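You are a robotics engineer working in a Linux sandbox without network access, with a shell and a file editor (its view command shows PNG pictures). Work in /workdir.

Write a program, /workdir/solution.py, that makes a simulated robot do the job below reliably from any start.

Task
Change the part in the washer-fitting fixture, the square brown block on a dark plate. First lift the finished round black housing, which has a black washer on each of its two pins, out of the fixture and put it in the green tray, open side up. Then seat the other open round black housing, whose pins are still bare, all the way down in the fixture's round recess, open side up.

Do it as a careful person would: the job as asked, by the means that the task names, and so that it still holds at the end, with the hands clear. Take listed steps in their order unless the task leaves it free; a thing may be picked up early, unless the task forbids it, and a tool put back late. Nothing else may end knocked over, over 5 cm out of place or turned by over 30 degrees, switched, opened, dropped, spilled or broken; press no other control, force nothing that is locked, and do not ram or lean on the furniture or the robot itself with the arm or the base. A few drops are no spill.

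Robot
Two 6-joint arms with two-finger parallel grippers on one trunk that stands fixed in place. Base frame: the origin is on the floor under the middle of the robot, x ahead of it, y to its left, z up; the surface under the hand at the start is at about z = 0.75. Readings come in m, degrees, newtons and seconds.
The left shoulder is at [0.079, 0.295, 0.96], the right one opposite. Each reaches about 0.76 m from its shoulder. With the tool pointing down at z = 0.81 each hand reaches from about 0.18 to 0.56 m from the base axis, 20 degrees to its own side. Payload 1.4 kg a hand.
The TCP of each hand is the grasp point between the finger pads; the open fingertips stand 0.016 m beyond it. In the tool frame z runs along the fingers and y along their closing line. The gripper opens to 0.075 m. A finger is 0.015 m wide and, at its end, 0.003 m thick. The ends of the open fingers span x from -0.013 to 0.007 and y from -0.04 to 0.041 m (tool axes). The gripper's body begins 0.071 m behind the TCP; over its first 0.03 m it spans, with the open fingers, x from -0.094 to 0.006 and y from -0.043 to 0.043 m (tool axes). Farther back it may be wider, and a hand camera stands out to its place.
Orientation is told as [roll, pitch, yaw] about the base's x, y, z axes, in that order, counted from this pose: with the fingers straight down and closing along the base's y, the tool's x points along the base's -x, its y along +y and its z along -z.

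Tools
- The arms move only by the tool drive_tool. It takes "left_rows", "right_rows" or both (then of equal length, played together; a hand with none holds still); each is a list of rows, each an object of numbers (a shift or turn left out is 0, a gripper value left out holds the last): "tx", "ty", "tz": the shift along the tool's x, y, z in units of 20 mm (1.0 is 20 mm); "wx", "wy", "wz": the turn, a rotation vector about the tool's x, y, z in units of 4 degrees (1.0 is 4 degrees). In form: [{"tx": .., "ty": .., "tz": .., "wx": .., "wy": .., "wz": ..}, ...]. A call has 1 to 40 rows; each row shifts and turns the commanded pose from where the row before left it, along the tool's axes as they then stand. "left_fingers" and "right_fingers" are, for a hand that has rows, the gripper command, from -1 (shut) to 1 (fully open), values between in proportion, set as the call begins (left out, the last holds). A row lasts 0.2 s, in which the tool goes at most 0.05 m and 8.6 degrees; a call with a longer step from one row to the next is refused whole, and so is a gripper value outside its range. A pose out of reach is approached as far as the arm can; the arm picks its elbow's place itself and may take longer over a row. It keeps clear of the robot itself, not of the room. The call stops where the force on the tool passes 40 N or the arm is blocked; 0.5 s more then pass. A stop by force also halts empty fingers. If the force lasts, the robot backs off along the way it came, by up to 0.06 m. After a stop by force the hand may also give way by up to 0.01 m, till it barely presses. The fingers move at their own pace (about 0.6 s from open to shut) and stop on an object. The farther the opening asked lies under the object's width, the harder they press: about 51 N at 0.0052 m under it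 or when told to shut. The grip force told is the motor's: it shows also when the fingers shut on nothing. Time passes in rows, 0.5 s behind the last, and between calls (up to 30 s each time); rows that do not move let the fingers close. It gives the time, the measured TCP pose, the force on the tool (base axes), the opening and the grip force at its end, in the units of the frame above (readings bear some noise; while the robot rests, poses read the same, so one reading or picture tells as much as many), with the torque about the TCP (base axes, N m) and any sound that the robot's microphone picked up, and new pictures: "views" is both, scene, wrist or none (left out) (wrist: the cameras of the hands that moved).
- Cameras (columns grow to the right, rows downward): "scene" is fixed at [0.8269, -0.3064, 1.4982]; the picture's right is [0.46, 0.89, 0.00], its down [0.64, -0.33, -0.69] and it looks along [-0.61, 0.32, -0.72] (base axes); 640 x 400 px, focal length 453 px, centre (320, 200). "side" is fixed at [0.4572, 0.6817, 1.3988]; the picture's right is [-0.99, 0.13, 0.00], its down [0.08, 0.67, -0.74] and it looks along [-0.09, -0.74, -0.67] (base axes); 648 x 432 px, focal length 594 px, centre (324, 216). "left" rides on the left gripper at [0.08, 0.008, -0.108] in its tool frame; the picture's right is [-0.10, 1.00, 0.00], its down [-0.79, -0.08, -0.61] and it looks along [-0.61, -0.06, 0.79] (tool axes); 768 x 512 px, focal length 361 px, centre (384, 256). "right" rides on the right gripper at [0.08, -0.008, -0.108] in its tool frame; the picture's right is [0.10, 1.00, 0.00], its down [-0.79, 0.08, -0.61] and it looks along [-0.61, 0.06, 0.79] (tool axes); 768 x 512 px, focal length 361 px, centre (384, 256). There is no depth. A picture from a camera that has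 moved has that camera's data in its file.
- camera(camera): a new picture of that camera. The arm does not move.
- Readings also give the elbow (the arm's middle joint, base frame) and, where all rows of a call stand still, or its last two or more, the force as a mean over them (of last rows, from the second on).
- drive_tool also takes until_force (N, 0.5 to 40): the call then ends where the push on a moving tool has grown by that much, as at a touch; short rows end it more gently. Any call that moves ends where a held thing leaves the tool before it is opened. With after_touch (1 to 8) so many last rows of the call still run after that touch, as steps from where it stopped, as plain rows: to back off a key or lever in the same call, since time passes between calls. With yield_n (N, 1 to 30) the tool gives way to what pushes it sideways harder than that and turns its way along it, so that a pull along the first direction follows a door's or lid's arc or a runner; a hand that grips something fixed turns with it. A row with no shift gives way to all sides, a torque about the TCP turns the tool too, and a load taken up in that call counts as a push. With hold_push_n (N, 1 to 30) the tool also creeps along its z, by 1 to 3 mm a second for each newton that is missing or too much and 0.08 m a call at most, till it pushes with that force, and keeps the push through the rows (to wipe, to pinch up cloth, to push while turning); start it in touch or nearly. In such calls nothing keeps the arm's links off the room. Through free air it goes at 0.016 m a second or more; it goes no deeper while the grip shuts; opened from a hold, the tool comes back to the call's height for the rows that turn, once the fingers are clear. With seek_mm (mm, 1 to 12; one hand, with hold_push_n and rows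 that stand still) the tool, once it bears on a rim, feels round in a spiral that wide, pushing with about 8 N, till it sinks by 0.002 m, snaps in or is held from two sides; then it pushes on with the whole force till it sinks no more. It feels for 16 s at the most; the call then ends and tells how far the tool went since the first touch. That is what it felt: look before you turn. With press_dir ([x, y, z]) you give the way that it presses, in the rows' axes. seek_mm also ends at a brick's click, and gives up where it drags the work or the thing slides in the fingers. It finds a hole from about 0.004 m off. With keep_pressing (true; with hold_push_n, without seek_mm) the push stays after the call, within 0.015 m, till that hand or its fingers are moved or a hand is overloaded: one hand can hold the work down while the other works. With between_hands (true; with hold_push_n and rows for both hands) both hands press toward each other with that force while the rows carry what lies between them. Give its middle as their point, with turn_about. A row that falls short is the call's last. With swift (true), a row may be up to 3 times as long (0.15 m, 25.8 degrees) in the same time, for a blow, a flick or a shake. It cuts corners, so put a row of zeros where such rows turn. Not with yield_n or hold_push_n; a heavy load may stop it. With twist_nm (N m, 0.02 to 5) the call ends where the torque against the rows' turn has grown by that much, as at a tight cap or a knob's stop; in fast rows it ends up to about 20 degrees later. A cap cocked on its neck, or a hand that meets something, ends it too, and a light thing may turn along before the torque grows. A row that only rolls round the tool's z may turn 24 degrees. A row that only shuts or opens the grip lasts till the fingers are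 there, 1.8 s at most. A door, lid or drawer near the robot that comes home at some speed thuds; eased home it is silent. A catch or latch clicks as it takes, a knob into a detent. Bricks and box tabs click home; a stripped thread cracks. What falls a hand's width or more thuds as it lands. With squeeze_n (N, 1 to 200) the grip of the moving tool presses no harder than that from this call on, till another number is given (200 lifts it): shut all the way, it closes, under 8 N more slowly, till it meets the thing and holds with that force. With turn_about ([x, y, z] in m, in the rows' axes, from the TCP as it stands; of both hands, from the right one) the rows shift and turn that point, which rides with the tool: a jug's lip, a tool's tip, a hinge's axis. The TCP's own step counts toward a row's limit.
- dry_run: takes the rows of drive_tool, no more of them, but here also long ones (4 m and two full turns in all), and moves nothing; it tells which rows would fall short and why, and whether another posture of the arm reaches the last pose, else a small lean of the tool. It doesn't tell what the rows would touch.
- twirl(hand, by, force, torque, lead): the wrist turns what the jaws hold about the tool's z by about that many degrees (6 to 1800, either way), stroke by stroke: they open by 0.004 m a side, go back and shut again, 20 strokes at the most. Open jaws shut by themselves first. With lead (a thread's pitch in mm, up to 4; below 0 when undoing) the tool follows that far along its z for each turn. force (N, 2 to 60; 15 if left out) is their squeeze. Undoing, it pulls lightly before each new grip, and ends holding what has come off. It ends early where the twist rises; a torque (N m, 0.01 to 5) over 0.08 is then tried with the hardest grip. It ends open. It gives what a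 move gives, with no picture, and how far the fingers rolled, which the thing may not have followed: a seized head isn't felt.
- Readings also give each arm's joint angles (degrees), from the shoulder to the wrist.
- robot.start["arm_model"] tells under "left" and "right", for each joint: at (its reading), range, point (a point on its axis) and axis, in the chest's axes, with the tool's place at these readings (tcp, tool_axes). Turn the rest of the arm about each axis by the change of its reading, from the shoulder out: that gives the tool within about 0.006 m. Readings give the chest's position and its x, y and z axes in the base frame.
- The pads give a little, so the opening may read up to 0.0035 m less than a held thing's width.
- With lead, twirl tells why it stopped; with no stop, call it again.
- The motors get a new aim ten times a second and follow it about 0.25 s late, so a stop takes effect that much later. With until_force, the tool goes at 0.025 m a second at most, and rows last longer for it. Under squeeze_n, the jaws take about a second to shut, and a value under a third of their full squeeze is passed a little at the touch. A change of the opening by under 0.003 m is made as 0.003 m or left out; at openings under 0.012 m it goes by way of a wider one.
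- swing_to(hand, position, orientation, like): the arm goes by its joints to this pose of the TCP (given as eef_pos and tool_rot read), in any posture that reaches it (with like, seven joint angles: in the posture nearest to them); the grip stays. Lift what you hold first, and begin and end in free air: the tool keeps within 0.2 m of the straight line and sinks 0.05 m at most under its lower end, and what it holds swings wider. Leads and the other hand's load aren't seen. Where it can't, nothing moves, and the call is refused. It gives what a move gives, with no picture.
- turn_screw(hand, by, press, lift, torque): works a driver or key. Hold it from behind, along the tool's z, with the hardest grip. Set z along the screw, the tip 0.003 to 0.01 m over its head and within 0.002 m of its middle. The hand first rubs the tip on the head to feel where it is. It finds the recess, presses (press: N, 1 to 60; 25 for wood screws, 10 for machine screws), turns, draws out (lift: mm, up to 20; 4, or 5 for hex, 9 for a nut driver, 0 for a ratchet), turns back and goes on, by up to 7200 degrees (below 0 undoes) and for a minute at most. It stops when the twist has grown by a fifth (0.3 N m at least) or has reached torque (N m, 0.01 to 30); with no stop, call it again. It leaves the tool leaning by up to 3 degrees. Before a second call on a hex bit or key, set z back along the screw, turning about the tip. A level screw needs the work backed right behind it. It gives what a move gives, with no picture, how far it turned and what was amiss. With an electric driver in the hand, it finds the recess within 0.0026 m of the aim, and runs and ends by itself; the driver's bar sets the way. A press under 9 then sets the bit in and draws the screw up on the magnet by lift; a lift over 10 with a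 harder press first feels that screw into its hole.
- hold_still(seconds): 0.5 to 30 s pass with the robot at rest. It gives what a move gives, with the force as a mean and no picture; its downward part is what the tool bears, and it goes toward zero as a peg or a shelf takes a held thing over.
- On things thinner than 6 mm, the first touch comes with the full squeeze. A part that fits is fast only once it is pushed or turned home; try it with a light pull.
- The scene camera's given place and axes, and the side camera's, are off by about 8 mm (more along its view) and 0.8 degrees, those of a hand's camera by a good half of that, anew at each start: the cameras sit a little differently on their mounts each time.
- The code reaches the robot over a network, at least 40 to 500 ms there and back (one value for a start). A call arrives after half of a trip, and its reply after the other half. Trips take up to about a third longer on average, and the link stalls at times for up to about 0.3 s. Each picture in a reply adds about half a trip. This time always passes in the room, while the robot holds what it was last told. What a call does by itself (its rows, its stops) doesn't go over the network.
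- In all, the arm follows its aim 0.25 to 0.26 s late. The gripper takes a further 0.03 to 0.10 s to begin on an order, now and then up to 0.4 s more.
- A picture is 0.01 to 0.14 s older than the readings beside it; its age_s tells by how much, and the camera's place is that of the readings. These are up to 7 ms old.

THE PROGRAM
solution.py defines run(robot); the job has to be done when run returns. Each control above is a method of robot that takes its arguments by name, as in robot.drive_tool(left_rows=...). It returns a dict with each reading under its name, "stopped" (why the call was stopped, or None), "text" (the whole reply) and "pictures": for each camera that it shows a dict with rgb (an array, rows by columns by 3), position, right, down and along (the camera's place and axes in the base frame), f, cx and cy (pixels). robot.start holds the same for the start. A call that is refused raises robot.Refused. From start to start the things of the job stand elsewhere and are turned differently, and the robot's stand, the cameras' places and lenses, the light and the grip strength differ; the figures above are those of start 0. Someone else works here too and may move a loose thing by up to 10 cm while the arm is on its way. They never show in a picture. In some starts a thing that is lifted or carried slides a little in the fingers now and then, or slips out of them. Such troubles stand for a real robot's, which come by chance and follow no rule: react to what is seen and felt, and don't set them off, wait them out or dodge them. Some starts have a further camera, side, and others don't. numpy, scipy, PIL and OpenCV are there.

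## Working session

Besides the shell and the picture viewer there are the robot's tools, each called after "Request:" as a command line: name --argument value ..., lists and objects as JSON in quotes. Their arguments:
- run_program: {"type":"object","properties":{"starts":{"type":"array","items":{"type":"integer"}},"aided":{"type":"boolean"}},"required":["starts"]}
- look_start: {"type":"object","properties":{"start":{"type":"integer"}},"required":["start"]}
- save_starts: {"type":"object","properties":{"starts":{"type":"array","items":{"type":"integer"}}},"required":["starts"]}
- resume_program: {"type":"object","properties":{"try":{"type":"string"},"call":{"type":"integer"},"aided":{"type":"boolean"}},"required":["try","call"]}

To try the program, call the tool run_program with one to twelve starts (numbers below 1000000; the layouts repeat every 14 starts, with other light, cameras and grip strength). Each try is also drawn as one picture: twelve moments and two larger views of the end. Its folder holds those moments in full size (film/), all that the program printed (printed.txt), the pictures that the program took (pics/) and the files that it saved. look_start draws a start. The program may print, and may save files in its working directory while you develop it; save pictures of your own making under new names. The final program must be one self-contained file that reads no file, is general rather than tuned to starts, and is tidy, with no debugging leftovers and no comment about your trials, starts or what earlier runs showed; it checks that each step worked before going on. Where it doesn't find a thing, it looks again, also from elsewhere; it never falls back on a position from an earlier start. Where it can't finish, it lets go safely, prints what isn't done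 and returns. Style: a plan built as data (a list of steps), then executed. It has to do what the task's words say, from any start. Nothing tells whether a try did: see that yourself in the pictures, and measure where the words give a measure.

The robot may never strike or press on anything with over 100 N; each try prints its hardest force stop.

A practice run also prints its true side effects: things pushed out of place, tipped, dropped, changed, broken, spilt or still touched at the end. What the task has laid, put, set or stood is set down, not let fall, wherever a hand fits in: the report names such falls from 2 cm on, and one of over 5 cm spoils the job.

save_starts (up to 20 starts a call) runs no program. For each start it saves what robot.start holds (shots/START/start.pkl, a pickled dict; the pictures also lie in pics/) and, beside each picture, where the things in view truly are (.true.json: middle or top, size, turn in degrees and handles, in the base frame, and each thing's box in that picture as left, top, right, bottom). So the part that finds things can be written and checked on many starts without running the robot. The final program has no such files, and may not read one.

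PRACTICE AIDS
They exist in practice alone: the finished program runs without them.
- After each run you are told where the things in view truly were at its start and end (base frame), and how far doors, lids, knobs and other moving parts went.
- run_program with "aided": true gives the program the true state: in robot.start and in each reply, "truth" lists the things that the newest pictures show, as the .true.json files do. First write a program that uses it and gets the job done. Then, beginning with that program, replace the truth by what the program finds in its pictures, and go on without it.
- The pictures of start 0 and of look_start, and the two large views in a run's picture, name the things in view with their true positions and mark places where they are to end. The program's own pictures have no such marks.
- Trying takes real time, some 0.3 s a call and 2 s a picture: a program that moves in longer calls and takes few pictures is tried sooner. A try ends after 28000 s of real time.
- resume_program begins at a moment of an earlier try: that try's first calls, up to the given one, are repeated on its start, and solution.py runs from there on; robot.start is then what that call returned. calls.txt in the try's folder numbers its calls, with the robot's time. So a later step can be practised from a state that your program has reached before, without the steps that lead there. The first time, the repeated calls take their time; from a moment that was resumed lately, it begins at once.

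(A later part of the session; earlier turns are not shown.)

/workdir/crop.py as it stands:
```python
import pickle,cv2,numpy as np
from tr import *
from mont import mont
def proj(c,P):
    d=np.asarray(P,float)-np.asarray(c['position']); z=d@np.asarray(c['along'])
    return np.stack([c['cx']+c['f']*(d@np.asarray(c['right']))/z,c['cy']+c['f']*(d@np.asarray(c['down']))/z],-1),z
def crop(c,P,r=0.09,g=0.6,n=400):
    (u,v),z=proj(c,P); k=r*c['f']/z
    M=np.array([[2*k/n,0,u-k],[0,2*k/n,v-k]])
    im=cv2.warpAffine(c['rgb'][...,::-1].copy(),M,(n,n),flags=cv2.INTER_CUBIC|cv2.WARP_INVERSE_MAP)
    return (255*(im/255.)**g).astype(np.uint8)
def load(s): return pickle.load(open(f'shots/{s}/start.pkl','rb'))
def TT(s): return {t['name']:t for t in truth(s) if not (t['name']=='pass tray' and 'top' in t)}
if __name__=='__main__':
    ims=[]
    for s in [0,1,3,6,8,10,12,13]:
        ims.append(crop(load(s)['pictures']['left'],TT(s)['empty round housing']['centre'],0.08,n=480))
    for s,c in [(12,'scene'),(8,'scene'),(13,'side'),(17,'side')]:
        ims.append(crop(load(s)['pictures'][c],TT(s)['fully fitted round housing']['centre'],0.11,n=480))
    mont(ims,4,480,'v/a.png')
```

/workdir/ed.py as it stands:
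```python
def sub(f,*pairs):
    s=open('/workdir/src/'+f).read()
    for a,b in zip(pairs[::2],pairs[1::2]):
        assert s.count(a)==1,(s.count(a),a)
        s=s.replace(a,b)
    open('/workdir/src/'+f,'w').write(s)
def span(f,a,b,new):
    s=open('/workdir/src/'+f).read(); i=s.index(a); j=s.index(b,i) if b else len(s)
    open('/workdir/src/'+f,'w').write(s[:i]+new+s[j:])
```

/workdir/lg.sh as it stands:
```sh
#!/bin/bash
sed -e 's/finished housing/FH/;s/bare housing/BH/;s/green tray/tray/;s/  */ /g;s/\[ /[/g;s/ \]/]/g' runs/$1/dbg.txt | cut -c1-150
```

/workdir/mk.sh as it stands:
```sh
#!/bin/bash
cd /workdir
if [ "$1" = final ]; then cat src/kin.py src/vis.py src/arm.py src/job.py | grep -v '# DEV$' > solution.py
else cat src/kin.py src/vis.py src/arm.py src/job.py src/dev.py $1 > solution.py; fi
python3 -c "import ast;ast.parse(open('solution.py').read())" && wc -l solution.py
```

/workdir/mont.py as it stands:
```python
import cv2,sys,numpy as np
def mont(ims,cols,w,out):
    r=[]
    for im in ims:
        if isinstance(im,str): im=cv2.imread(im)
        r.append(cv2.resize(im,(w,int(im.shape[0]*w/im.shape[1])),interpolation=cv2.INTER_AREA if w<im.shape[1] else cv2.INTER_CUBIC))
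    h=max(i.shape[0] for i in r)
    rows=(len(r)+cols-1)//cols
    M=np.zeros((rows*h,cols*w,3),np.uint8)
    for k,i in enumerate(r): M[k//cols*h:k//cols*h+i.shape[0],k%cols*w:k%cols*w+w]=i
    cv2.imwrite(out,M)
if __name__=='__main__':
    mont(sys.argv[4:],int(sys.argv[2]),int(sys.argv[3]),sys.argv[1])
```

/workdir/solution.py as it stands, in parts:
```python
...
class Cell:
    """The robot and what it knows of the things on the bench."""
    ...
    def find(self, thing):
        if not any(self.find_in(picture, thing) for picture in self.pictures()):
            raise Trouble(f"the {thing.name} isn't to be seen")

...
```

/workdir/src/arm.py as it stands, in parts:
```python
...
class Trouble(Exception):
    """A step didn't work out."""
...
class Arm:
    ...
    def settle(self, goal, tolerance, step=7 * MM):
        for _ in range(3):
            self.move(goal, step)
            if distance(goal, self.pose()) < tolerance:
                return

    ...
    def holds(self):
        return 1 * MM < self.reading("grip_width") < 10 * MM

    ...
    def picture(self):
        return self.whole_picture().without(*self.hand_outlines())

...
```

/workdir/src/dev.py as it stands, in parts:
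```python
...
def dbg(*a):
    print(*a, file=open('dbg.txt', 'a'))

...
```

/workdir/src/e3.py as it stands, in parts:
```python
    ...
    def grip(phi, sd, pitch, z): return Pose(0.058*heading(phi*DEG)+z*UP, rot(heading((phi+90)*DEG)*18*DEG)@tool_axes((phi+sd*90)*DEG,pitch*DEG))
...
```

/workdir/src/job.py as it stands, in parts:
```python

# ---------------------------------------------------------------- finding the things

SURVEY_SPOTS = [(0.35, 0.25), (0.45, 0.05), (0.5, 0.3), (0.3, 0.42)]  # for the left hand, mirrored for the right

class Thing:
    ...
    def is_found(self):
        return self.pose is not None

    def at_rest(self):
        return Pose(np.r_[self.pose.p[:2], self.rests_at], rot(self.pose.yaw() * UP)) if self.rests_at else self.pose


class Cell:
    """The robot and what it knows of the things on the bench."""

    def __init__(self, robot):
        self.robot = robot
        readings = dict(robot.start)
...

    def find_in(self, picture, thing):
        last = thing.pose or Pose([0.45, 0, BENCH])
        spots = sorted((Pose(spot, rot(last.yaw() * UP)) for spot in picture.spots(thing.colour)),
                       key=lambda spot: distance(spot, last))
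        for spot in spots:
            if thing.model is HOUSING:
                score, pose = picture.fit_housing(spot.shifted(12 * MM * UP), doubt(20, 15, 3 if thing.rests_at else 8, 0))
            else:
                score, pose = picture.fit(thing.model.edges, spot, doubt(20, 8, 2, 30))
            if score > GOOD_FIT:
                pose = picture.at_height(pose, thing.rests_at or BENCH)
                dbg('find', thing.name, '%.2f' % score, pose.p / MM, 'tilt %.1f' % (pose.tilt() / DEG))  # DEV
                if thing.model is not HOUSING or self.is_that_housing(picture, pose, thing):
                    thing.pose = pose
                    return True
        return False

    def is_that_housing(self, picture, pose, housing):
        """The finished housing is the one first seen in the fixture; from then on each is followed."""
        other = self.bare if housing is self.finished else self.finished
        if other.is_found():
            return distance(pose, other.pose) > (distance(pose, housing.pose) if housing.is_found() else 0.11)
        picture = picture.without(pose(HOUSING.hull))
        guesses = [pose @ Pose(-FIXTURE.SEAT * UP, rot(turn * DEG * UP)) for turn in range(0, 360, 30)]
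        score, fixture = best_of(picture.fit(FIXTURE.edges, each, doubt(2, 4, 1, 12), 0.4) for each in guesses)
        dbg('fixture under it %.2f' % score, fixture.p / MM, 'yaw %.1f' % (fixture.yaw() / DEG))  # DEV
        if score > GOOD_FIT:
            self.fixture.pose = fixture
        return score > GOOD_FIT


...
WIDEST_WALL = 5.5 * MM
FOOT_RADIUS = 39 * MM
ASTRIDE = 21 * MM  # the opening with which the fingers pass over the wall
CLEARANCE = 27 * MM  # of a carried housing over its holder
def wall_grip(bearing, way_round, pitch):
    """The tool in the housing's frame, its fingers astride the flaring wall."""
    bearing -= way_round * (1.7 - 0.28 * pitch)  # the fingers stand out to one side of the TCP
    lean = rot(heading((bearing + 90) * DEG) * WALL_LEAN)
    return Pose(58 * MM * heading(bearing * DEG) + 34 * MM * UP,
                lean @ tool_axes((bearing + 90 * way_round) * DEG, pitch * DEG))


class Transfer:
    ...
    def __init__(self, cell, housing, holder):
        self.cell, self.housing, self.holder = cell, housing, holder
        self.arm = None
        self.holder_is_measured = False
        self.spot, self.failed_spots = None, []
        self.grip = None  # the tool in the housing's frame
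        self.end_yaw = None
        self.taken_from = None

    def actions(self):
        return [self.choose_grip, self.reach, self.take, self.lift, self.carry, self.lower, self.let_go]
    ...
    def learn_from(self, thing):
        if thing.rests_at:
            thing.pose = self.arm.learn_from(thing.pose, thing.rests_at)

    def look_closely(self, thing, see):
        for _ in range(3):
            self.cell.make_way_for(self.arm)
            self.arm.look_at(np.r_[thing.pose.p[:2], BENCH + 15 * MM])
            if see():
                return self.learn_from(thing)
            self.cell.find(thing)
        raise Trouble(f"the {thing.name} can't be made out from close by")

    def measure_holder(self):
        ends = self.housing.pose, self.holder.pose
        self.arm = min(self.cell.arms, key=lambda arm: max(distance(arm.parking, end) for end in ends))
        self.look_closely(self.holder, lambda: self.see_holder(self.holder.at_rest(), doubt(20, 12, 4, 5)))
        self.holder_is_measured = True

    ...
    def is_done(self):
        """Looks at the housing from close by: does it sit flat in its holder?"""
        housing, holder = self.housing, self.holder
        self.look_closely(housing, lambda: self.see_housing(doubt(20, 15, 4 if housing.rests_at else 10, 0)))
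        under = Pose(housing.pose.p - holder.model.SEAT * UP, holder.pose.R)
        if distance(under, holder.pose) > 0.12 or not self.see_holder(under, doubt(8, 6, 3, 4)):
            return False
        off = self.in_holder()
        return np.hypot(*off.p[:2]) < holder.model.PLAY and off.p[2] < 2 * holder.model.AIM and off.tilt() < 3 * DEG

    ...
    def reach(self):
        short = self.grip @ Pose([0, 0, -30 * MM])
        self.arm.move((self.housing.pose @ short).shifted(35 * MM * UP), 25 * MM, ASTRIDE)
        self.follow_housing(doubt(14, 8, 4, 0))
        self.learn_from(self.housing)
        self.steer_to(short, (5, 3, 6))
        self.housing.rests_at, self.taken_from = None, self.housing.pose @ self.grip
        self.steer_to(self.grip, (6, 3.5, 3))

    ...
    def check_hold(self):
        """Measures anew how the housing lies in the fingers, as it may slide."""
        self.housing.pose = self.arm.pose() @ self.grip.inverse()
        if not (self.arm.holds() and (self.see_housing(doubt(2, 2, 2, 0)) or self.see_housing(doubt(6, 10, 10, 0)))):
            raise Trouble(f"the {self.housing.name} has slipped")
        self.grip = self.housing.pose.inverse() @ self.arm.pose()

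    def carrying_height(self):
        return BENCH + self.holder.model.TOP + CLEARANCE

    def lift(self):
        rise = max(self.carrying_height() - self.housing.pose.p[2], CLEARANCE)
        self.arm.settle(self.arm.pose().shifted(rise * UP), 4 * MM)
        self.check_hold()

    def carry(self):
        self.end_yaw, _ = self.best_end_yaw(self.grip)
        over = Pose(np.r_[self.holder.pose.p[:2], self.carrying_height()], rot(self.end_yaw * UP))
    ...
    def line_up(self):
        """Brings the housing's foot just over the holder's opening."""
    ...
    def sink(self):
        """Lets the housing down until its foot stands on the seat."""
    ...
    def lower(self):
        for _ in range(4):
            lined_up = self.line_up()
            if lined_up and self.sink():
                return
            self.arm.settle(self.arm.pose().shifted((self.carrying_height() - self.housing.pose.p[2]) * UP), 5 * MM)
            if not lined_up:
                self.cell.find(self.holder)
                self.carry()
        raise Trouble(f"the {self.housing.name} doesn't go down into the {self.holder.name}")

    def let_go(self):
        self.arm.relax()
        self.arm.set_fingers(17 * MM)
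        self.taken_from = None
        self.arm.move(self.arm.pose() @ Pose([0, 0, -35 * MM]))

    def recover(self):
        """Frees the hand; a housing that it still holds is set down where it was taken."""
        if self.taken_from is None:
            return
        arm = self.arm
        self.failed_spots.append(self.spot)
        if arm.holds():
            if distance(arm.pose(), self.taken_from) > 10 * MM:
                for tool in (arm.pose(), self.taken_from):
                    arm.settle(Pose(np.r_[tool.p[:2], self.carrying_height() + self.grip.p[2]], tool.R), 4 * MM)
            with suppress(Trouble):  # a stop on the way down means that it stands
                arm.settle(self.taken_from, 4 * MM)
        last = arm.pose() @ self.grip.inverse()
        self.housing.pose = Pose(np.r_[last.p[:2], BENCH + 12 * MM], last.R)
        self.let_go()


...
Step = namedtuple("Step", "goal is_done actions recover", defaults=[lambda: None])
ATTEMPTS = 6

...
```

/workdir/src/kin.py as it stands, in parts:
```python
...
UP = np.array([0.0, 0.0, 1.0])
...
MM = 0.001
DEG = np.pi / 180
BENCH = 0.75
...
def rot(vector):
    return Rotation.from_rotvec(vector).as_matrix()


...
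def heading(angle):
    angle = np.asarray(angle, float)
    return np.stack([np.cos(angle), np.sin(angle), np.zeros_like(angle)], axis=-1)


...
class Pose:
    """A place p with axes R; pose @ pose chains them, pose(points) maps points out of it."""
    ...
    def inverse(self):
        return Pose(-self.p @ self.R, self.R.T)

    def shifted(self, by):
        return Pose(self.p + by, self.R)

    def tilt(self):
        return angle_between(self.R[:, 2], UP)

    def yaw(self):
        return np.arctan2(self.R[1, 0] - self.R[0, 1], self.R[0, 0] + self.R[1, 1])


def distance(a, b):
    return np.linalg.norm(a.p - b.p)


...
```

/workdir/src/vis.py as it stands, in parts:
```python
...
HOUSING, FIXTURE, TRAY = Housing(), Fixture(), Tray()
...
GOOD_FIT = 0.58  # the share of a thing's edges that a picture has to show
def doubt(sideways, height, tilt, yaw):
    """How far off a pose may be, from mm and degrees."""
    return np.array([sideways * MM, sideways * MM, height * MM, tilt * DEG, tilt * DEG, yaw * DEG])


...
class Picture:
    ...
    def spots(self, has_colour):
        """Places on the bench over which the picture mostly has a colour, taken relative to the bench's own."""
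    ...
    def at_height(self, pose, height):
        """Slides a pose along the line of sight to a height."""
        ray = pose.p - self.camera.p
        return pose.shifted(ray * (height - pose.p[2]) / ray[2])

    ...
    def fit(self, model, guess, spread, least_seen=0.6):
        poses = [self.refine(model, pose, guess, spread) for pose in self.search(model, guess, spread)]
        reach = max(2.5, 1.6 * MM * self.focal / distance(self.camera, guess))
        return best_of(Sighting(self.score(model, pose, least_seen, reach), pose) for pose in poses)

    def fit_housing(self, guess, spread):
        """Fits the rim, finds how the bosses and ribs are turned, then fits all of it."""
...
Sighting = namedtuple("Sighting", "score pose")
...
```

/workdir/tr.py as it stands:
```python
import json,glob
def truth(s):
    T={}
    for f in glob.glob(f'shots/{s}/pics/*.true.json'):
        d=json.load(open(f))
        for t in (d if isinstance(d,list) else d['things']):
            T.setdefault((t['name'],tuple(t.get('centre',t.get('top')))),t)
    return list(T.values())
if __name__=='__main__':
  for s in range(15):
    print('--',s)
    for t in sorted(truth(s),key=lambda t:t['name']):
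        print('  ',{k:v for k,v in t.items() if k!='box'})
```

```bash
cd /workdir && ./lg.sh 014_start60 | awk '/-- take/{c++} c>=1' | cut -c1-128 | head -64 | grep -v 'calibrate\|^--'
```

```text
 #15 r t 31.6 [483.3 -23.3 807.7] [23.2, -3.2, -43.6] F [-1.3, -2.5, 0.9] w 0.0037 54.4 
 #16 r t 33.7 [478. -26.1 843.7] [21.8, -2.8, -43.8] F [-1.7, -0.7, -2.8] w 0.0031 55.0 
 #17 r t 34.9 [483.9 -23.1 851.5] [22.9, -3.3, -43.5] F [-1.0, -0.1, -3.6] w 0.0031 54.9 
see FH 0.72 [-1.8 1.6 -13.1] z 55.3 tilt 3.2 r 60.7 z 43.6 phi -37 lean 27.4 pitch -5.4 TRUE 201 291 low 48 tilt 4
 #19 r t 38.5 [464.1 -145.9 857.8] [24.7, -3.5, -30.6] F [0.4, 0.8, 0.5] w 0.0 42.2 stopped in row 8 (right hand): the held thin
TROUBLE the right arm stopped short (stopped in row 8 (right hand): the held thing left the tool; the commanded pose is now the 
 #20 r t 39.6 [464.1 -145.9 857.8] [24.7, -3.5, -30.6] F [0.0, -1.0, 0.5] w 0.0 42.8 
 #21 r t 41.4 [464. -145.6 857.8] [24.7, -3.5, -30.6] F [-0.4, 0.0, 0.3] w 0.017 0.0 
 #22 r t 43.3 [452.7 -157.6 887.4] [24.4, -3.4, -30.5] F [0.0, 1.0, -2.0] w 0.017 0.1 
 #23 r t 46.3 [460.1 -110.8 897.3] [0.4, -8.2, 25.2] F [4.0, 0.3, 1.1] w 0.075 0.2 
 #24 r t 47.2 [461.3 -110.2 897.] [-0.1, -8.5, 25.2] F [4.1, 0.5, 1.1] w 0.075 0.0 
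see FH 0.82 [8.2 26. -1.1] z 10.9 tilt 17.7 r 37.7 z 140.5 phi -100 lean 16.0 pitch -2.0 TRUE 177 193 low -10 tilt 18
GRIP r 58.0 z 34.0 phi -43 lean 24.0 pitch -4.0 room 29 20
 #26 r t 52.0 [458.2 -138.2 835.2] [37.3, 7.5, -37.0] F [6.8, 1.6, -2.5] w 0.0208 0.0 
see FH 0.82 [2.3 -0.5 -1.9] z 9.0 tilt 17.4 r 62.3 z 94.6 phi -50 lean 23.9 pitch -3.9 TRUE 177 193 low -10 tilt 18
 #28 r t 54.6 [459.3 -139.2 800.6] [37.3, 7.6, -38.1] F [0.1, 0.9, 2.7] w 0.0208 0.1 
see FH 0.84 [-1.2 0.2 -2.3] z 6.7 tilt 17.4 r 69.7 z 63.8 phi -43 lean 24.2 pitch -4.3 TRUE 177 193 low -10 tilt 18
 #30 r t 57.3 [466.8 -123. 774.6] [37.0, 7.6, -38.0] F [-3.4, -1.0, 2.9] w 0.0208 0.0 
see FH 0.82 [-0.7 3.1 -0.1] z 6.6 tilt 17.4 r 61.0 z 35.2 phi -40 lean 23.8 pitch -3.9 TRUE 177 193 low -10 tilt 18
 #32 r t 59.8 [468.9 -122. 776.1] [37.6, 7.7, -37.7] F [-2.5, -0.9, 2.7] w 0.0034 54.9 
 #33 r t 62.4 [465.7 -122.7 828.8] [36.4, 7.9, -38.0] F [-0.1, -0.9, -4.3] w 0.0034 55.0 
 #34 r t 63.5 [468.9 -123.7 835.2] [36.8, 7.6, -38.1] F [-0.5, 0.5, -2.3] w 0.0034 55.2 
see FH 0.83 [1. 1.7 -0.7] z 66.2 tilt 18.6 r 59.3 z 35.9 phi -40 lean 23.3 pitch -5.8 TRUE 180 191 low 49 tilt 19
 #36 r t 66.3 [431.7 -216.1 847.3] [32.1, 3.3, -23.8] F [0.7, 0.6, -3.0] w 0.0 42.3 stopped in row 7 (right hand): the held thin
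TROUBLE the right arm stopped short (stopped in row 7 (right hand): the held thing left the tool; the commanded pose is now the 
 #37 r t 67.5 [431.4 -215.8 847.1] [32.1, 3.4, -23.8] F [-0.3, -0.3, 0.7] w 0.0 42.3 
 #38 r t 69.2 [431.4 -215.7 847.1] [32.1, 3.4, -23.7] F [-0.8, 0.8, 0.0] w 0.017 0.0 
 #39 r t 71.2 [423.9 -233.5 875.1] [31.7, 3.4, -24.0] F [1.1, -0.1, -3.8] w 0.017 0.0 
 #40 r t 74.0 [420.2 -170.4 895.8] [0.2, -8.3, 19.6] F [2.4, 0.0, -0.3] w 0.075 0.1 
 #41 r t 74.9 [419.3 -170.8 896.8] [0.2, -8.3, 19.6] F [4.8, 1.3, 1.1] w 0.075 0.0 
see FH 0.84 [-4.4 -15.9 -12.5] z -0.5 tilt 0.1 r 29.0 z 146.0 phi -177 lean -0.2 pitch -9.9 TRUE 125 95 low 0 tilt 0
GRIP r 58.0 z 34.0 phi 101 lean 24.0 pitch -20.0 room 27 17
 #43 r t 78.1 [438.4 -107.7 848.3] [-26.2, -16.7, 9.2] F [-7.1, -6.9, 0.9] w 0.0214 0.1 
see FH 0.88 [-0.2 2.9 0.5] z 0.0 tilt 0.5 r 66.8 z 96.1 phi 111 lean 23.9 pitch -20.5 TRUE 125 95 low 0 tilt 0
 #45 r t 81.2 [438.5 -107. 808.3] [-26.5, -16.0, 8.9] F [-1.0, -0.6, 1.9] w 0.0214 0.1 
 #46 r t 82.2 [440.8 -103.8 810.9] [-26.2, -16.4, 9.0] F [6.0, 4.3, -0.2] w 0.0214 0.1 
see FH 0.87 [0.1 1.1 -0.4] z -0.3 tilt 0.4 r 69.3 z 59.0 phi 109 lean 23.8 pitch -20.0 TRUE 125 95 low 0 tilt 0
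 #48 r t 84.8 [450.1 -114.3 786.8] [-26.3, -16.7, 9.0] F [-0.7, -0.5, 1.5] w 0.0214 0.0 
see FH 0.83 [0.4 -2.5 -1.2] z -1.6 tilt 0.5 r 60.4 z 36.3 phi 102 lean 23.8 pitch -20.3 TRUE 125 95 low 0 tilt 0
 #50 r t 86.6 [449.2 -117.6 782.7] [-26.6, -15.9, 9.0] F [-4.7, -3.0, 1.1] w 0.0214 0.1 
 #51 r t 87.6 [450.5 -116.3 782.6] [-26.5, -16.4, 9.0] F [-2.6, -2.7, -0.9] w 0.0214 0.1 
 #52 r t 88.5 [450.9 -116.7 784.] [-26.4, -16.4, 8.8] F [1.9, 1.5, -2.3] w 0.0214 0.1 
see FH 0.84 [0.2 0.4 0.4] z -1.1 tilt 0.4 r 57.7 z 32.9 phi 101 lean 24.1 pitch -20.0 TRUE 125 95 low 0 tilt 0
 #54 r t 91.2 [450.2 -117.3 784.5] [-26.5, -16.2, 8.9] F [-0.6, 0.5, -0.2] w 0.0037 55.5 
 #55 r t 94.0 [449.4 -118.7 849.5] [-26.6, -15.9, 8.8] F [-3.2, -0.9, -3.2] w 0.0034 54.4 
see FH 0.84 [1.5 -1.2 -0.] z 63.7 tilt 1.9 r 58.9 z 34.5 phi 102 lean 23.5 pitch -20.9 TRUE 126 93 low 62 tilt 2
 #57 r t 97.5 [348.2 -215.3 854.4] [-25.3, -18.2, -12.9] F [6.3, 4.2, -2.1] w 0.0034 54.9 
see FH 0.84 [0. 0.1 -0.2] z 66.9 tilt 1.1 r 59.0 z 34.4 phi 102 lean 23.8 pitch -20.9 TRUE 4 -1 low 65 tilt 2
```

View /workdir/runs/014_start60/film.png

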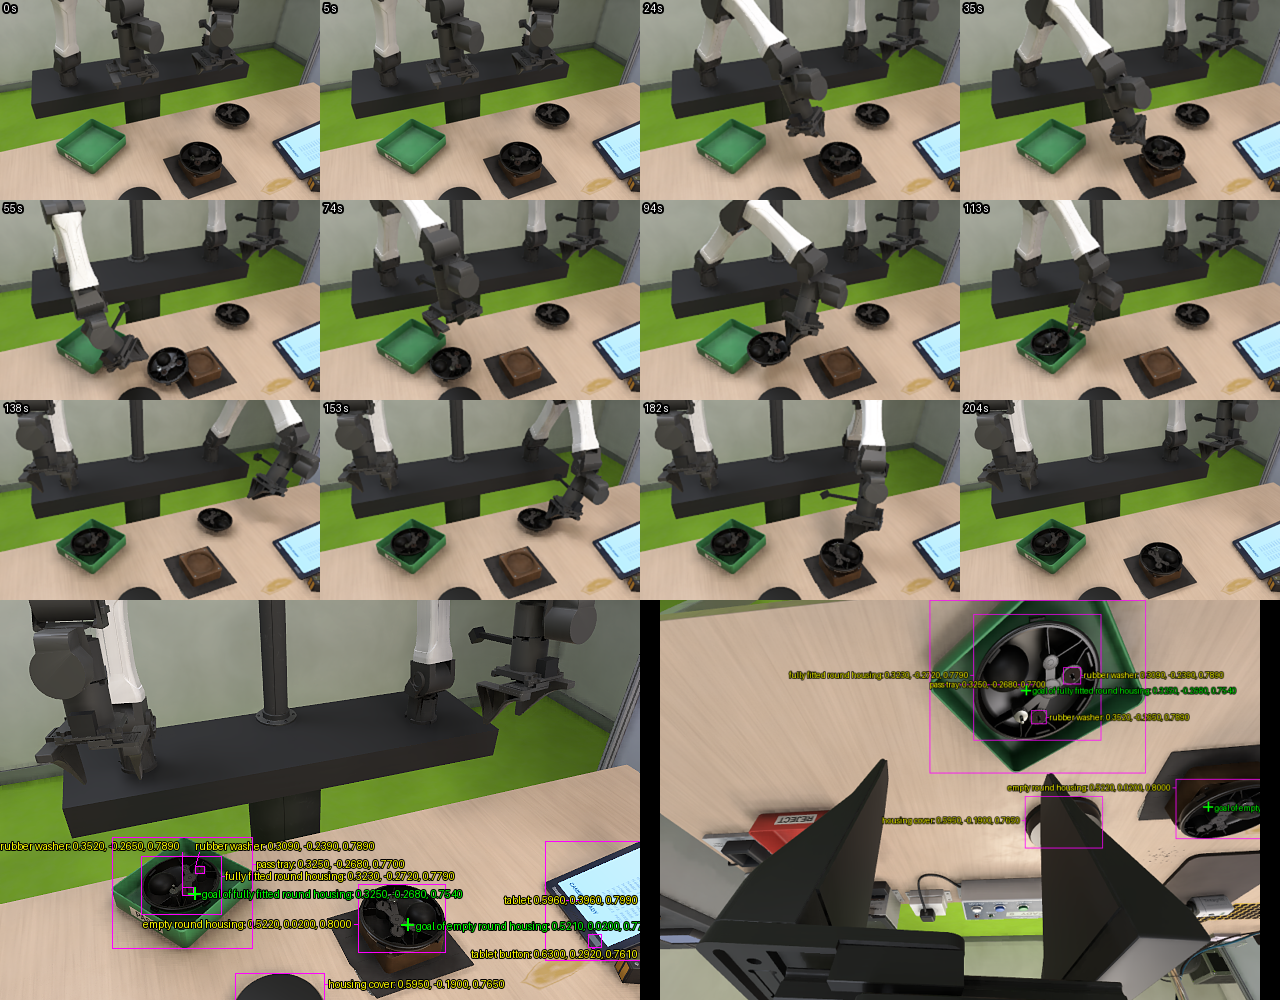

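```bash
cd /workdir && python3 - <<'E'
from ed import *
span('job.py','    def find_in(self','    def is_that_housing','''    def find_in(self, picture, thing):
        sightings = []
        for place in picture.spots(thing.colour):
            if all(distance(Pose(place), each.pose) > 0.1 for each in sightings):
                score, pose = thing.sight_near(place, picture)
                if score > GOOD_FIT:
                    sightings.append(Sighting(score, picture.at_height(pose, thing.rests_at or BENCH)))
                    dbg('find', thing.name, '%.2f' % score, sightings[-1].pose.p / MM, 'tilt %.1f' % (pose.tilt() / DEG))  # DEV
        for _, pose in sorted(sightings, key=lambda each: -each.score):
            if thing.model is not HOUSING or self.is_that_housing(picture, pose, thing):
                thing.pose = pose
                return True
        return False

''')
sub('job.py','''    def at_rest(self):
        return Pose(np.r_[self.pose.p[:2], self.rests_at], rot(self.pose.yaw() * UP)) if self.rests_at else self.pose
''','''    def at_rest(self):
        return Pose(np.r_[self.pose.p[:2], self.rests_at], rot(self.pose.yaw() * UP))

    def sight_near(self, place, picture):
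        if self.model is HOUSING:
            return picture.fit_housing(Pose(place + 12 * MM * UP), doubt(20, 15, 3 if self.rests_at else 8, 0))
        guess = Pose(place, self.at_rest().R) if self.is_found() else Pose(place)
        return picture.fit(self.model.edges, guess, doubt(20, 8, 2, 30))
''',
'''        self.taken_from = None

    def actions''','''        self.taken_from = None  # the housing's former pose, for as long as the fingers are on it

    def actions''',
'None, self.housing.pose @ self.grip\n','None, self.housing.pose\n',
'''        self.arm.settle(self.arm.pose().shifted(rise * UP), 4 * MM)
        self.check_hold()
''','''        self.arm.settle(self.arm.pose().shifted(rise * UP), 4 * MM)
        self.check_hold()
        if self.grip.p[2] > RIM_HEIGHT + MOST_SLIDE:
            raise Trouble(f"the {self.housing.name} has slid to the fingertips")
''',
'''FOOT_RADIUS = 39 * MM
''','''RIM_RADIUS, RIM_HEIGHT, FOOT_RADIUS = 58 * MM, 34 * MM, 39 * MM
MOST_SLIDE = 8 * MM  # a housing that hangs lower in the fingers is gripped anew before it is carried
''','58 * MM * heading(bearing * DEG) + 34 * MM * UP','RIM_RADIUS * heading(bearing * DEG) + RIM_HEIGHT * UP',
'ATTEMPTS = 6','ATTEMPTS = 9')
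span('job.py','    def recover(self):','\n\n# ------','''    def put_back(self):
        arm, home = self.arm, self.taken_from @ self.grip
        if distance(arm.pose(), home) > 10 * MM:
            for pose in (arm.pose() @ self.grip.inverse(), self.taken_from):
                arm.settle(Pose(np.r_[pose.p[:2], self.carrying_height()], pose.R) @ self.grip, 4 * MM, 18 * MM)
            with suppress(Trouble):  # a stop on the way down means that it stands
                arm.settle(home, 4 * MM)

    def recover(self):
        """Frees the hand after a failed attempt; a housing that it still holds is set down where it was taken."""
        if self.taken_from is None:
            return
        self.failed_spots.append(self.spot)
        if self.arm.holds():
            self.put_back()
        last = self.arm.pose() @ self.grip.inverse()
        self.housing.pose = Pose(np.r_[last.p[:2], BENCH + 12 * MM], last.R)
        self.let_go()
''')
E
./mk.sh; cat t9.py
```

```text
1057 solution.py
from dv import *
from crop import load,TT
import sys
for s in range(int(sys.argv[1]),20,2):
    st=load(s); TL=list(TT(s).values()); o='%2d'%s
    for c in ('scene','side','left','right'):
        t=time.time(); pic=Picture(st['pictures'][c]); hand=c in('left','right')
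        if hand: pic=pic.without(tool(st,c)(PALM),*[tool(st,c)(o) for o in finger_outlines(0.075)])
        S=[pic.fit_housing(Pose(p+0.01*UP),doubt(20,15,4 if hand else 1.5,1)) for p in pic.spots(is_dark)]
        B={'e':0,'f':0,'x':0}
        for sc,P in S:
            k='x'
            for n in ('empty round housing','fully fitted round housing'):
                if np.linalg.norm(tpose(TL,n).p-P.p)<(0.07 if hand else 0.045): k=n[0]
            B[k]=max(B[k],sc)
        sc,P=best_of(pic.fit(TRAY.edges,Pose(p),doubt(15,8,3 if hand else 1,30)) for p in list(pic.spots(is_green))[:1])
        o+=' | %s n%2d e%2d f%2d x%2d T%2d/%2d %2ds'%(c[:2],len(S),*[100*B[k] for k in 'efx'],100*sc,1000*np.linalg.norm(P.p-tpose(TL,'pass tray').p) if P else 0,time.time()-t)
    print(o,flush=True)
```

Request:
save_starts --starts '[100,101,102,103,104,105,106,107,108,109,110,111,112,113,114,115,116,117,118,119]'

```text
shots/100: start.pkl, pics/000_scene.true.json, pics/000_right.true.json, pics/000_left.true.json, pics/000_side.true.json
shots/101: start.pkl, pics/000_scene.true.json, pics/000_right.true.json, pics/000_left.true.json, pics/000_side.true.json
shots/102: start.pkl, pics/000_scene.true.json, pics/000_right.true.json, pics/000_left.true.json, pics/000_side.true.json
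shots/103: start.pkl, pics/000_scene.true.json, pics/000_right.true.json, pics/000_left.true.json, pics/000_side.true.json
shots/104: start.pkl, pics/000_scene.true.json, pics/000_right.true.json, pics/000_left.true.json, pics/000_side.true.json
shots/105: start.pkl, pics/000_scene.true.json, pics/000_right.true.json, pics/000_left.true.json, pics/000_side.true.json
shots/106: start.pkl, pics/000_scene.true.json, pics/000_right.true.json, pics/000_left.true.json, pics/000_side.true.json
shots/107: start.pkl, pics/000_scene.true.json, pics/000_right.true.json, pics/000_left.true.json, pics/000_side.true.json
shots/108: start.pkl, pics/000_scene.true.json, pics/000_right.true.json, pics/000_left.true.json, pics/000_side.true.json
shots/109: start.pkl, pics/000_scene.true.json, pics/000_right.true.json, pics/000_left.true.json, pics/000_side.true.json
shots/110: start.pkl, pics/000_scene.true.json, pics/000_right.true.json, pics/000_left.true.json, pics/000_side.true.json
shots/111: start.pkl, pics/000_scene.true.json, pics/000_right.true.json, pics/000_left.true.json, pics/000_side.true.json
shots/112: start.pkl, pics/000_scene.true.json, pics/000_right.true.json, pics/000_left.true.json, pics/000_side.true.json
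shots/113: start.pkl, pics/000_scene.true.json, pics/000_right.true.json, pics/000_left.true.json, pics/000_side.true.json
shots/114: start.pkl, pics/000_scene.true.json, pics/000_right.true.json, pics/000_left.true.json, pics/000_side.true.json
shots/115: start.pkl, pics/000_scene.true.json, pics/000_right.true.json, pics/000_left.true.json, pics/000_side.true.json
shots/116: start.pkl, pics/000_scene.true.json, pics/000_right.true.json, pics/000_left.true.json, pics/000_side.true.json
shots/117: start.pkl, pics/000_scene.true.json, pics/000_right.true.json, pics/000_left.true.json, pics/000_side.true.json
shots/118: start.pkl, pics/000_scene.true.json, pics/000_right.true.json, pics/000_left.true.json, pics/000_side.true.json
shots/119: start.pkl, pics/000_scene.true.json, pics/000_right.true.json, pics/000_left.true.json, pics/000_side.true.json
```

```bash
cd /workdir && cat > t25.py <<'E'
import sys,time
from crop import load,TT
exec(open('solution.py').read())
from multiprocessing import Pool
R=[]
def dbg(*a): R.append(a)
def job(s):
    class Rb:
        start=load(s); used=[]
        @staticmethod
        def camera(camera): Rb.used.append(camera[:2]); return Rb.start
        @staticmethod
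        def drive_tool(**k): raise Trouble('survey')
    T=TT(s); T={t['name']:t for t in T.values()}; c=Cell(Rb); o='%3d'%s; t0=time.process_time()
    for th,n in ((c.finished,'fully fitted round housing'),(c.tray,'pass tray'),(c.bare,'empty round housing')):
        R.clear(); Rb.used.clear()
        try: c.find(th)
        except Trouble as e: o+=' | SURVEY'; continue
        p=T[n].get('centre') or T[n]['top']; o+=' | %s %3.0f %s'%(Rb.used[-1],1000*np.linalg.norm(th.pose.p[:2]-p[:2]),','.join(r[2][2:] if r[0]=='find' else 'F'+r[0][-2:] for r in R))
    return o+' %ds'%(time.process_time()-t0)
if __name__=='__main__':
    for o in Pool(2).imap(job,eval(sys.argv[1])): print(o,flush=True)
E
OMP_NUM_THREADS=1 python3 t25.py 'list(range(100,120))+list(range(0,20))'
```

```text
100 | si  17 75,75,F93 | sc  25 81,81 | si  25 75,76,75 39s
101 | sc  17 72,80,F00,F91 | sc  23 91 | sc  23 72,80 11s
102 | sc  10 75,70,F98 | sc  12 84 | sc  13 75,70,74 11s
103 | sc  20 80,82,F00,F91 | sc  24 90,75 | sc  21 80,82 25s
104 | sc   4 69,77,F00,F94 | sc  12 86,86 | sc   4 69,77,69 20s
105 | sc   1 70,68,F00 | sc   2 91 | sc   3 70,68,69 13s
106 | sc   5 71,76,F00,F98 | sc   4 88 | sc   6 71,76 13s
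107 | sc  10 66,75,F00,F00 | sc   7 86 | sc   9 66,75 17s
108 | sc   6 75,71,F98 | sc   8 90 | sc   6 75,71,76 12s
109 | sc   9 73,70,F98 | sc  12 87 | sc  16 73,70 9s
110 | sc   7 67,69,F00,F99 | sc  12 97 | sc  12 67,69 25s
111 | sc   7 72,75,F00,F96 | sc  12 94 | sc   8 72,75 9s
112 | sc   3 70,70,F97 | sc   2 86 | sc   7 70,70 10s
113 | sc   4 78,77,F96 | sc   7 91 | sc   3 78,77 11s
114 | sc  11 71,66,F99 | sc   9 84 | sc  10 71,66 11s
115 | sc  10 69,71,F00,F99 | sc  15 78 | sc   6 69,71 15s
116 | sc   8 75,77,F00,F90 | sc   9 87 | sc   6 75,77 9s
117 | sc  10 75,75,F95 | sc   5 94,58 | sc  13 75,75,75 12s
118 | sc  10 70,65,F97 | sc   4 89 | sc  12 70,65 11s
119 | sc  19 69,71,F00,F97 | si  14 89 | sc  13 69,71 39s
  0 | sc  11 68,68,F00,F99 | sc  16 85 | sc  12 68,68 9s
  1 | sc  13 70,73,F08,F96 | sc  10 87 | sc  20 70,73 13s
  2 | sc  20 68,74,F00,F97 | sc  17 82 | sc  24 68,74 11s
  3 | sc   9 72,78,F00,F98 | sc  11 90 | sc  12 72,78 10s
  4 | sc  10 73,77,F00,F97 | sc   7 89 | sc  14 73,77 10s
  5 | sc  10 71,72,F00,F96 | sc  12 94 | sc  10 71,72 17s
  6 | sc   8 67,74,F00,F98 | sc   7 95 | sc  11 67,74 17s
  7 | sc  25 69,73,F00,F98 | sc  27 90 | sc  33 69,73 15s
  8 | sc  14 75,76,F00,F95 | sc  18 89 | sc  16 75,76,75,75 10s
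  9 | sc   7 70,74,F00,F97 | sc  10 92 | sc   7 70,74 10s
 10 | sc  24 73,72,F96 | sc  23 91 | sc  29 73,72,72 9s
 11 | sc   2 65,71,F00,F99 | sc   2 88 | sc   2 65,71 15s
 12 | sc  12 77,78,F16,F82 | sc  17 87 | sc  16 77,78 10s
 13 | sc  12 74,71,74,F94 | sc  16 91 | sc  21 74,71,74 13s
 14 | sc   8 69,75,F00,F98 | sc   2 91 | sc   8 69,75 11s
 15 | sc  12 69,78,F00,F99 | sc  11 88 | sc   8 69,78 30s
 16 | sc  65 69,67,F96 | sc  42 77 | sc  69 69,67 31s
 17 | sc  14 74,76,F00,F97 | sc  14 95 | sc  17 74,76 11s
 18 | sc  13 73,69,F98 | sc  12 79 | sc  22 73,69,73 17s
 19 | sc  21 67,70,F00,F98 | sc  23 92 | sc  22 67,70 15s
```

```bash
cd /workdir && python3 - <<'E'
import cv2,numpy as np
from crop import load
ims=[]
for s in (16,100,119,103):
    p=load(s)['pictures']['scene']; print(s,np.round(p['position'],2),np.round(p['along'],2),p['f'],p['rgb'].shape); ims.append(cv2.resize(p['rgb'][...,::-1],(640,400)))
cv2.imwrite('v/a.png',np.vstack([np.hstack(ims[:2]),np.hstack(ims[2:])]))
E
```

```text
16 [ 0.03 -1.07  1.63] [ 0.22  0.75 -0.62] 549.5 (400, 640, 3)
100 [-0.36 -0.94  1.52] [ 0.54  0.68 -0.5 ] 549.5 (400, 640, 3)
119 [0.18 0.64 1.47] [ 0.2  -0.69 -0.7 ] 407.7 (400, 640, 3)
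103 [0.93 0.36 1.3 ] [-0.77 -0.41 -0.48] 549.5 (400, 640, 3)
```

View /workdir/v/a.png

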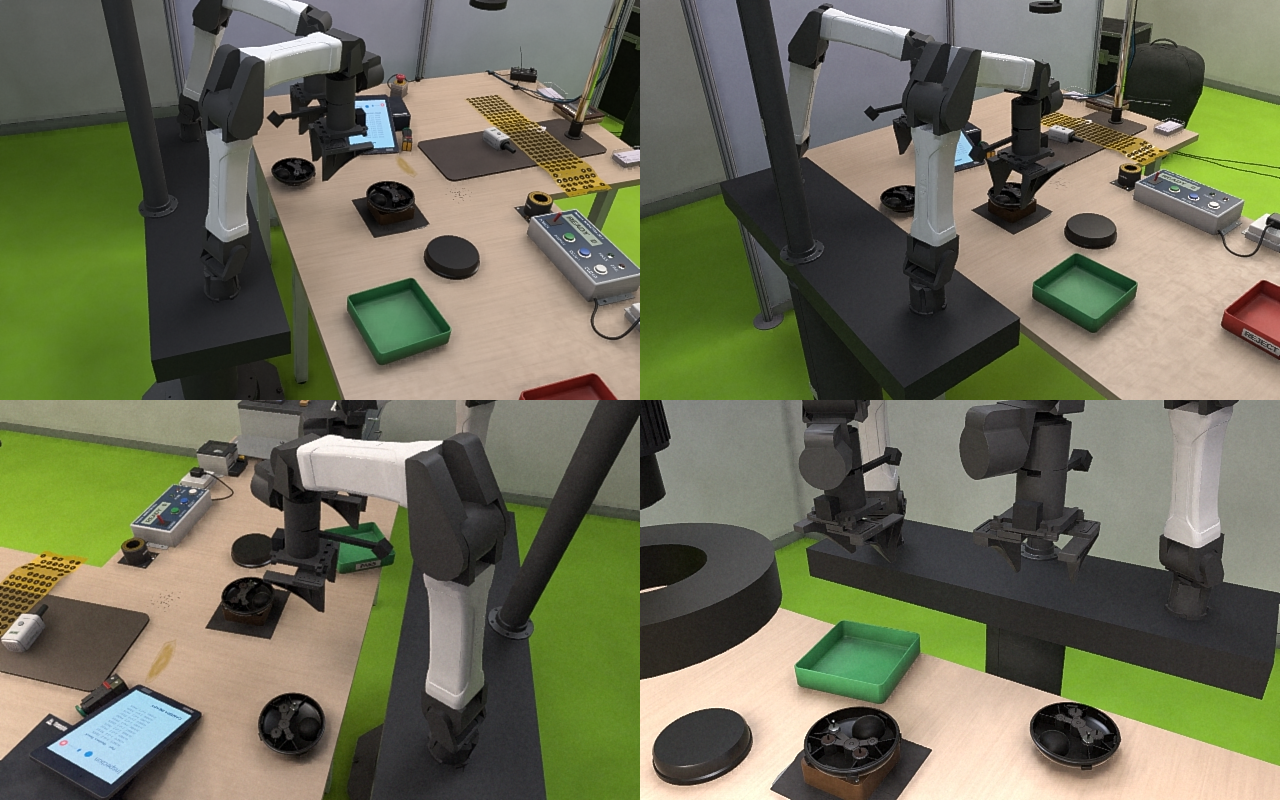

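```bash
cd /workdir && python3 - <<'E'
from ed import *
sub('job.py','''                return self.learn_from(thing)
            self.cell.find(thing)
''','''                return self.learn_from(thing)
            if not self.cell.find_in(self.arm.picture(), thing):
                self.cell.find(thing)
''','doubt(20, 15, 3 if self.rests_at else 8, 0)','doubt(20, 15, 3 if self.rests_at else 8, 0)',
'doubt(20, 8, 2, 30)','doubt(20, 8, 3, 30)',
'''            if not lined_up:
                self.cell.find(self.holder)
''','''            if not lined_up:
                self.holder_is_measured = False
                self.cell.find(self.holder)
''',
'''        housing, holder = self.housing, self.holder
        self.look_closely(''','''        housing, holder = self.housing, self.holder
        if not self.holder_is_measured:
            self.measure_holder()
        self.look_closely(''',
'''            lined_up = self.line_up()
            if lined_up and self.sink():
                return
''','''            self.holder_is_measured = self.line_up()
            if self.holder_is_measured and self.sink():
                return
''','''            if not lined_up:
                self.holder_is_measured = False
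''','''            if not self.holder_is_measured:
''')
E
./mk.sh; OMP_NUM_THREADS=1 python3 t25.py '[100,103,115,119,16,18,2,12]'
```

```text
1060 solution.py
100 | si  17 75,75,F93 | sc  25 81,81 | si  25 75,76,75 39s
103 | sc  20 80,82,F00,F91 | sc  24 90 | sc  21 80,82 30s
115 | sc  10 69,71,F00,F99 | sc  15 78 | sc   6 69,71 15s
119 | sc  19 69,71,F00,F97 | si  14 89 | sc  13 69,71 39s
 16 | sc  65 69,67,F96 | sc  42 77 | sc  69 69,67 32s
 18 | sc  13 73,69,F98 | sc  12 79 | sc  22 73,69,73 20s
  2 | sc  20 68,74,F00,F97 | sc  17 82 | sc  24 68,74 10s
 12 | sc  12 77,78,F16,F82 | sc  17 87 | sc  16 77,78 11s
```

Request:
run_program --starts '[16,60,100,119]' --aided true

```text
start 16: the program ran to its end; ended at 185 s after 98 calls; force stops 0; side effects: none; picture: runs/016_start16/film.png
truly, at the start (base frame, m): fully fitted round housing middle [0.52, -0.031, 0.8], turned -90.0 degrees; pass tray top [0.395, -0.389, 0.754], turned 96.0 degrees; empty round housing middle [0.317, 0.182, 0.775], turned -90.0 degrees; brown nest top [0.52, -0.03, 0.775], turned -90.0 degrees; rubber washer middle [0.541, -0.001, 0.81], turned -90.0 degrees; rubber washer middle [0.541, -0.051, 0.81], turned -90.0 degrees; brown nest fixture middle [0.523, -0.034, 0.769], turned -90.0 degrees; pass tray middle [0.395, -0.389, 0.77], turned 96.0 degrees; tablet button middle [0.63, 0.242, 0.761], slid to -0.0 (shut 0.0, open 0.001); tablet middle [0.596, 0.346, 0.799], turned -9.0 degrees; housing cover middle [0.595, -0.24, 0.765], turned -90.0 degrees
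truly, at the end (base frame, m): fully fitted round housing middle [0.395, -0.391, 0.779], turned -76.0 degrees; pass tray top [0.395, -0.389, 0.754], turned 96.0 degrees; empty round housing middle [0.521, -0.03, 0.8], turned -112.0 degrees; brown nest top [0.52, -0.03, 0.775], turned -90.0 degrees; rubber washer middle [0.408, -0.357, 0.789], turned -76.0 degrees; rubber washer middle [0.421, -0.406, 0.789], turned -76.0 degrees; pass tray middle [0.395, -0.389, 0.77], turned 96.0 degrees; tablet middle [0.596, 0.346, 0.799], turned -9.0 degrees; housing cover middle [0.595, -0.24, 0.765], turned -90.0 degrees; tablet button middle [0.63, 0.242, 0.761], slid to -0.0 (shut 0.0, open 0.001); black box lid middle [0.66, 0.434, 0.806], turned to -0.0 degrees (shut 0.0, open 170.0); brown nest fixture middle [0.523, -0.034, 0.769], turned -90.0 degrees; black accessory box middle [0.66, 0.433, 0.777], turned -99.0 degrees
truly, parts that move: tablet button slides from 0 (shut) to 1 (open) mm: -0 at the start, -0 to -0 on the way, -0 at the end; black box lid turns from 0 (shut) to 170 (open) degrees: -0 at the start, -0 to -0 on the way, -0 at the end; console power switch turns from 0 (shut) to 50 (open) degrees: 50 at the start, 50 to 50 on the way, 50 at the end; inspect button slides from 0 (shut) to 3 (open) mm: -0 at the start, -0 to -0 on the way, -0 at the end
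The part is changed.

start 60: the program ran to its end; ended at 149 s after 83 calls; force stops 0; side effects: none; picture: runs/016_start60/film.png
truly, at the start (base frame, m): fully fitted round housing middle [0.52, 0.019, 0.8], turned -90.0 degrees; pass tray top [0.325, -0.268, 0.754], turned 36.0 degrees; empty round housing middle [0.348, 0.244, 0.775], turned 122.0 degrees; brown nest top [0.52, 0.02, 0.775], turned -90.0 degrees; pass tray middle [0.325, -0.268, 0.77], turned 36.0 degrees; rubber washer middle [0.541, 0.049, 0.81], turned -90.0 degrees; rubber washer middle [0.541, -0.001, 0.81], turned -90.0 degrees; brown nest fixture middle [0.523, 0.016, 0.769], turned -90.0 degrees; housing cover middle [0.595, -0.19, 0.765], turned -90.0 degrees; tablet button middle [0.63, 0.292, 0.761], slid to -0.0 (shut 0.0, open 0.001); tablet middle [0.596, 0.396, 0.799], turned -9.0 degrees
truly, at the end (base frame, m): fully fitted round housing middle [0.324, -0.268, 0.779], turned -51.0 degrees; pass tray top [0.325, -0.268, 0.754], turned 36.0 degrees; empty round housing middle [0.521, 0.019, 0.8], turned 167.0 degrees; brown nest top [0.52, 0.02, 0.775], turned -90.0 degrees; rubber washer middle [0.353, -0.271, 0.789], turned -51.0 degrees; rubber washer middle [0.321, -0.232, 0.789], turned -51.0 degrees; pass tray middle [0.325, -0.268, 0.77], turned 36.0 degrees; tablet middle [0.596, 0.396, 0.799], turned -9.0 degrees; housing cover middle [0.595, -0.19, 0.765], turned -90.0 degrees; tablet button middle [0.63, 0.292, 0.761], slid to -0.0 (shut 0.0, open 0.001)
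truly, parts that move: tablet button slides from 0 (shut) to 1 (open) mm: -0 at the start, -0 to -0 on the way, -0 at the end; black box lid turns from 0 (shut) to 170 (open) degrees: -0 at the start, -0 to -0 on the way, -0 at the end; console power switch turns from 0 (shut) to 50 (open) degrees: 50 at the start, 50 to 50 on the way, 50 at the end; inspect button slides from 0 (shut) to 3 (open) mm: -0 at the start, -0 to -0 on the way, -0 at the end; green button slides from 0 (shut) to 3 (open) mm: -0 at the start, -0 to -0 on the way, -0 at the end
Trying to seat the bare housing in the fixture: the bare housing is no longer where it was.
The part is changed.

start 100: the program ran to its end; ended at 211 s after 90 calls; force stops 0; side effects: none; picture: runs/016_start100/film.png
truly, at the start (base frame, m): fully fitted round housing middle [0.52, -0.031, 0.8], turned -90.0 degrees; pass tray top [0.395, -0.389, 0.754], turned 96.0 degrees; empty round housing middle [0.317, 0.182, 0.775], turned -90.0 degrees; brown nest top [0.52, -0.03, 0.775], turned -90.0 degrees; pass tray middle [0.395, -0.389, 0.77], turned 96.0 degrees; rubber washer middle [0.541, -0.001, 0.81], turned -90.0 degrees; rubber washer middle [0.541, -0.051, 0.81], turned -90.0 degrees; brown nest fixture middle [0.523, -0.034, 0.769], turned -90.0 degrees; housing cover middle [0.595, -0.24, 0.765], turned -90.0 degrees
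truly, at the end (base frame, m): fully fitted round housing middle [0.395, -0.392, 0.779], turned -77.0 degrees; pass tray top [0.395, -0.389, 0.754], turned 96.0 degrees; empty round housing middle [0.52, -0.031, 0.8], turned -175.0 degrees; brown nest top [0.52, -0.03, 0.775], turned -90.0 degrees; rubber washer middle [0.408, -0.358, 0.789], turned -77.0 degrees; rubber washer middle [0.421, -0.407, 0.789], turned -77.0 degrees; pass tray middle [0.395, -0.389, 0.77], turned 96.0 degrees; tablet middle [0.596, 0.346, 0.799], turned -9.0 degrees; housing cover middle [0.595, -0.24, 0.765], turned -90.0 degrees; tablet button middle [0.63, 0.242, 0.761], slid to -0.0 (shut 0.0, open 0.001); black box lid middle [0.66, 0.434, 0.806], turned to -0.0 degrees (shut 0.0, open 170.0); brown nest fixture middle [0.523, -0.034, 0.769], turned -90.0 degrees; black accessory box middle [0.66, 0.433, 0.777], turned -99.0 degrees
truly, parts that move: tablet button slides from 0 (shut) to 1 (open) mm: -0 at the start, -0 to -0 on the way, -0 at the end; black box lid turns from 0 (shut) to 170 (open) degrees: -0 at the start, -0 to -0 on the way, -0 at the end; inspect button slides from 0 (shut) to 3 (open) mm: -0 at the start, -0 to -0 on the way, -0 at the end; green button slides from 0 (shut) to 3 (open) mm: -0 at the start, -0 to -0 on the way, -0 at the end
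The part is changed.

start 119: the program ran to its end; ended at 153 s after 68 calls; force stops 0; side effects: none; picture: runs/016_start119/film.png
truly, at the start (base frame, m): fully fitted round housing middle [0.52, 0.019, 0.8], turned -90.0 degrees; pass tray top [0.318, -0.275, 0.754], turned -148.0 degrees; empty round housing middle [0.326, 0.286, 0.775], turned -88.0 degrees; brown nest top [0.52, 0.02, 0.775], turned -90.0 degrees; pass tray middle [0.318, -0.275, 0.77], turned -148.0 degrees; rubber washer middle [0.541, 0.049, 0.81], turned -90.0 degrees; rubber washer middle [0.541, -0.001, 0.81], turned -90.0 degrees; brown nest fixture middle [0.523, 0.016, 0.769], turned -90.0 degrees; housing cover middle [0.595, -0.19, 0.765], turned -90.0 degrees; tablet button middle [0.63, 0.292, 0.761], slid to -0.0 (shut 0.0, open 0.001); tablet middle [0.596, 0.396, 0.799], turned -9.0 degrees
truly, at the end (base frame, m): fully fitted round housing middle [0.32, -0.276, 0.779], turned -52.0 degrees; pass tray top [0.318, -0.275, 0.754], turned -148.0 degrees; empty round housing middle [0.521, 0.019, 0.8], turned -177.0 degrees; brown nest top [0.52, 0.02, 0.775], turned -90.0 degrees; rubber washer middle [0.35, -0.279, 0.789], turned -52.0 degrees; rubber washer middle [0.318, -0.24, 0.789], turned -52.0 degrees; pass tray middle [0.318, -0.275, 0.77], turned -148.0 degrees; tablet middle [0.596, 0.396, 0.799], turned -9.0 degrees; housing cover middle [0.595, -0.19, 0.765], turned -90.0 degrees; tablet button middle [0.63, 0.292, 0.761], slid to -0.0 (shut 0.0, open 0.001); black box lid middle [0.66, 0.484, 0.806], turned to -0.0 degrees (shut 0.0, open 170.0)
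truly, parts that move: tablet button slides from 0 (shut) to 1 (open) mm: -0 at the start, -0 to -0 on the way, -0 at the end; black box lid turns from 0 (shut) to 170 (open) degrees: -0 at the start, -0 to -0 on the way, -0 at the end; console power switch turns from 0 (shut) to 50 (open) degrees: 50 at the start, 50 to 50 on the way, 50 at the end; inspect button slides from 0 (shut) to 3 (open) mm: -0 at the start, -0 to -0 on the way, -0 at the end; green button slides from 0 (shut) to 3 (open) mm: -0 at the start, -0 to -0 on the way, -0 at the end
The part is changed.
```

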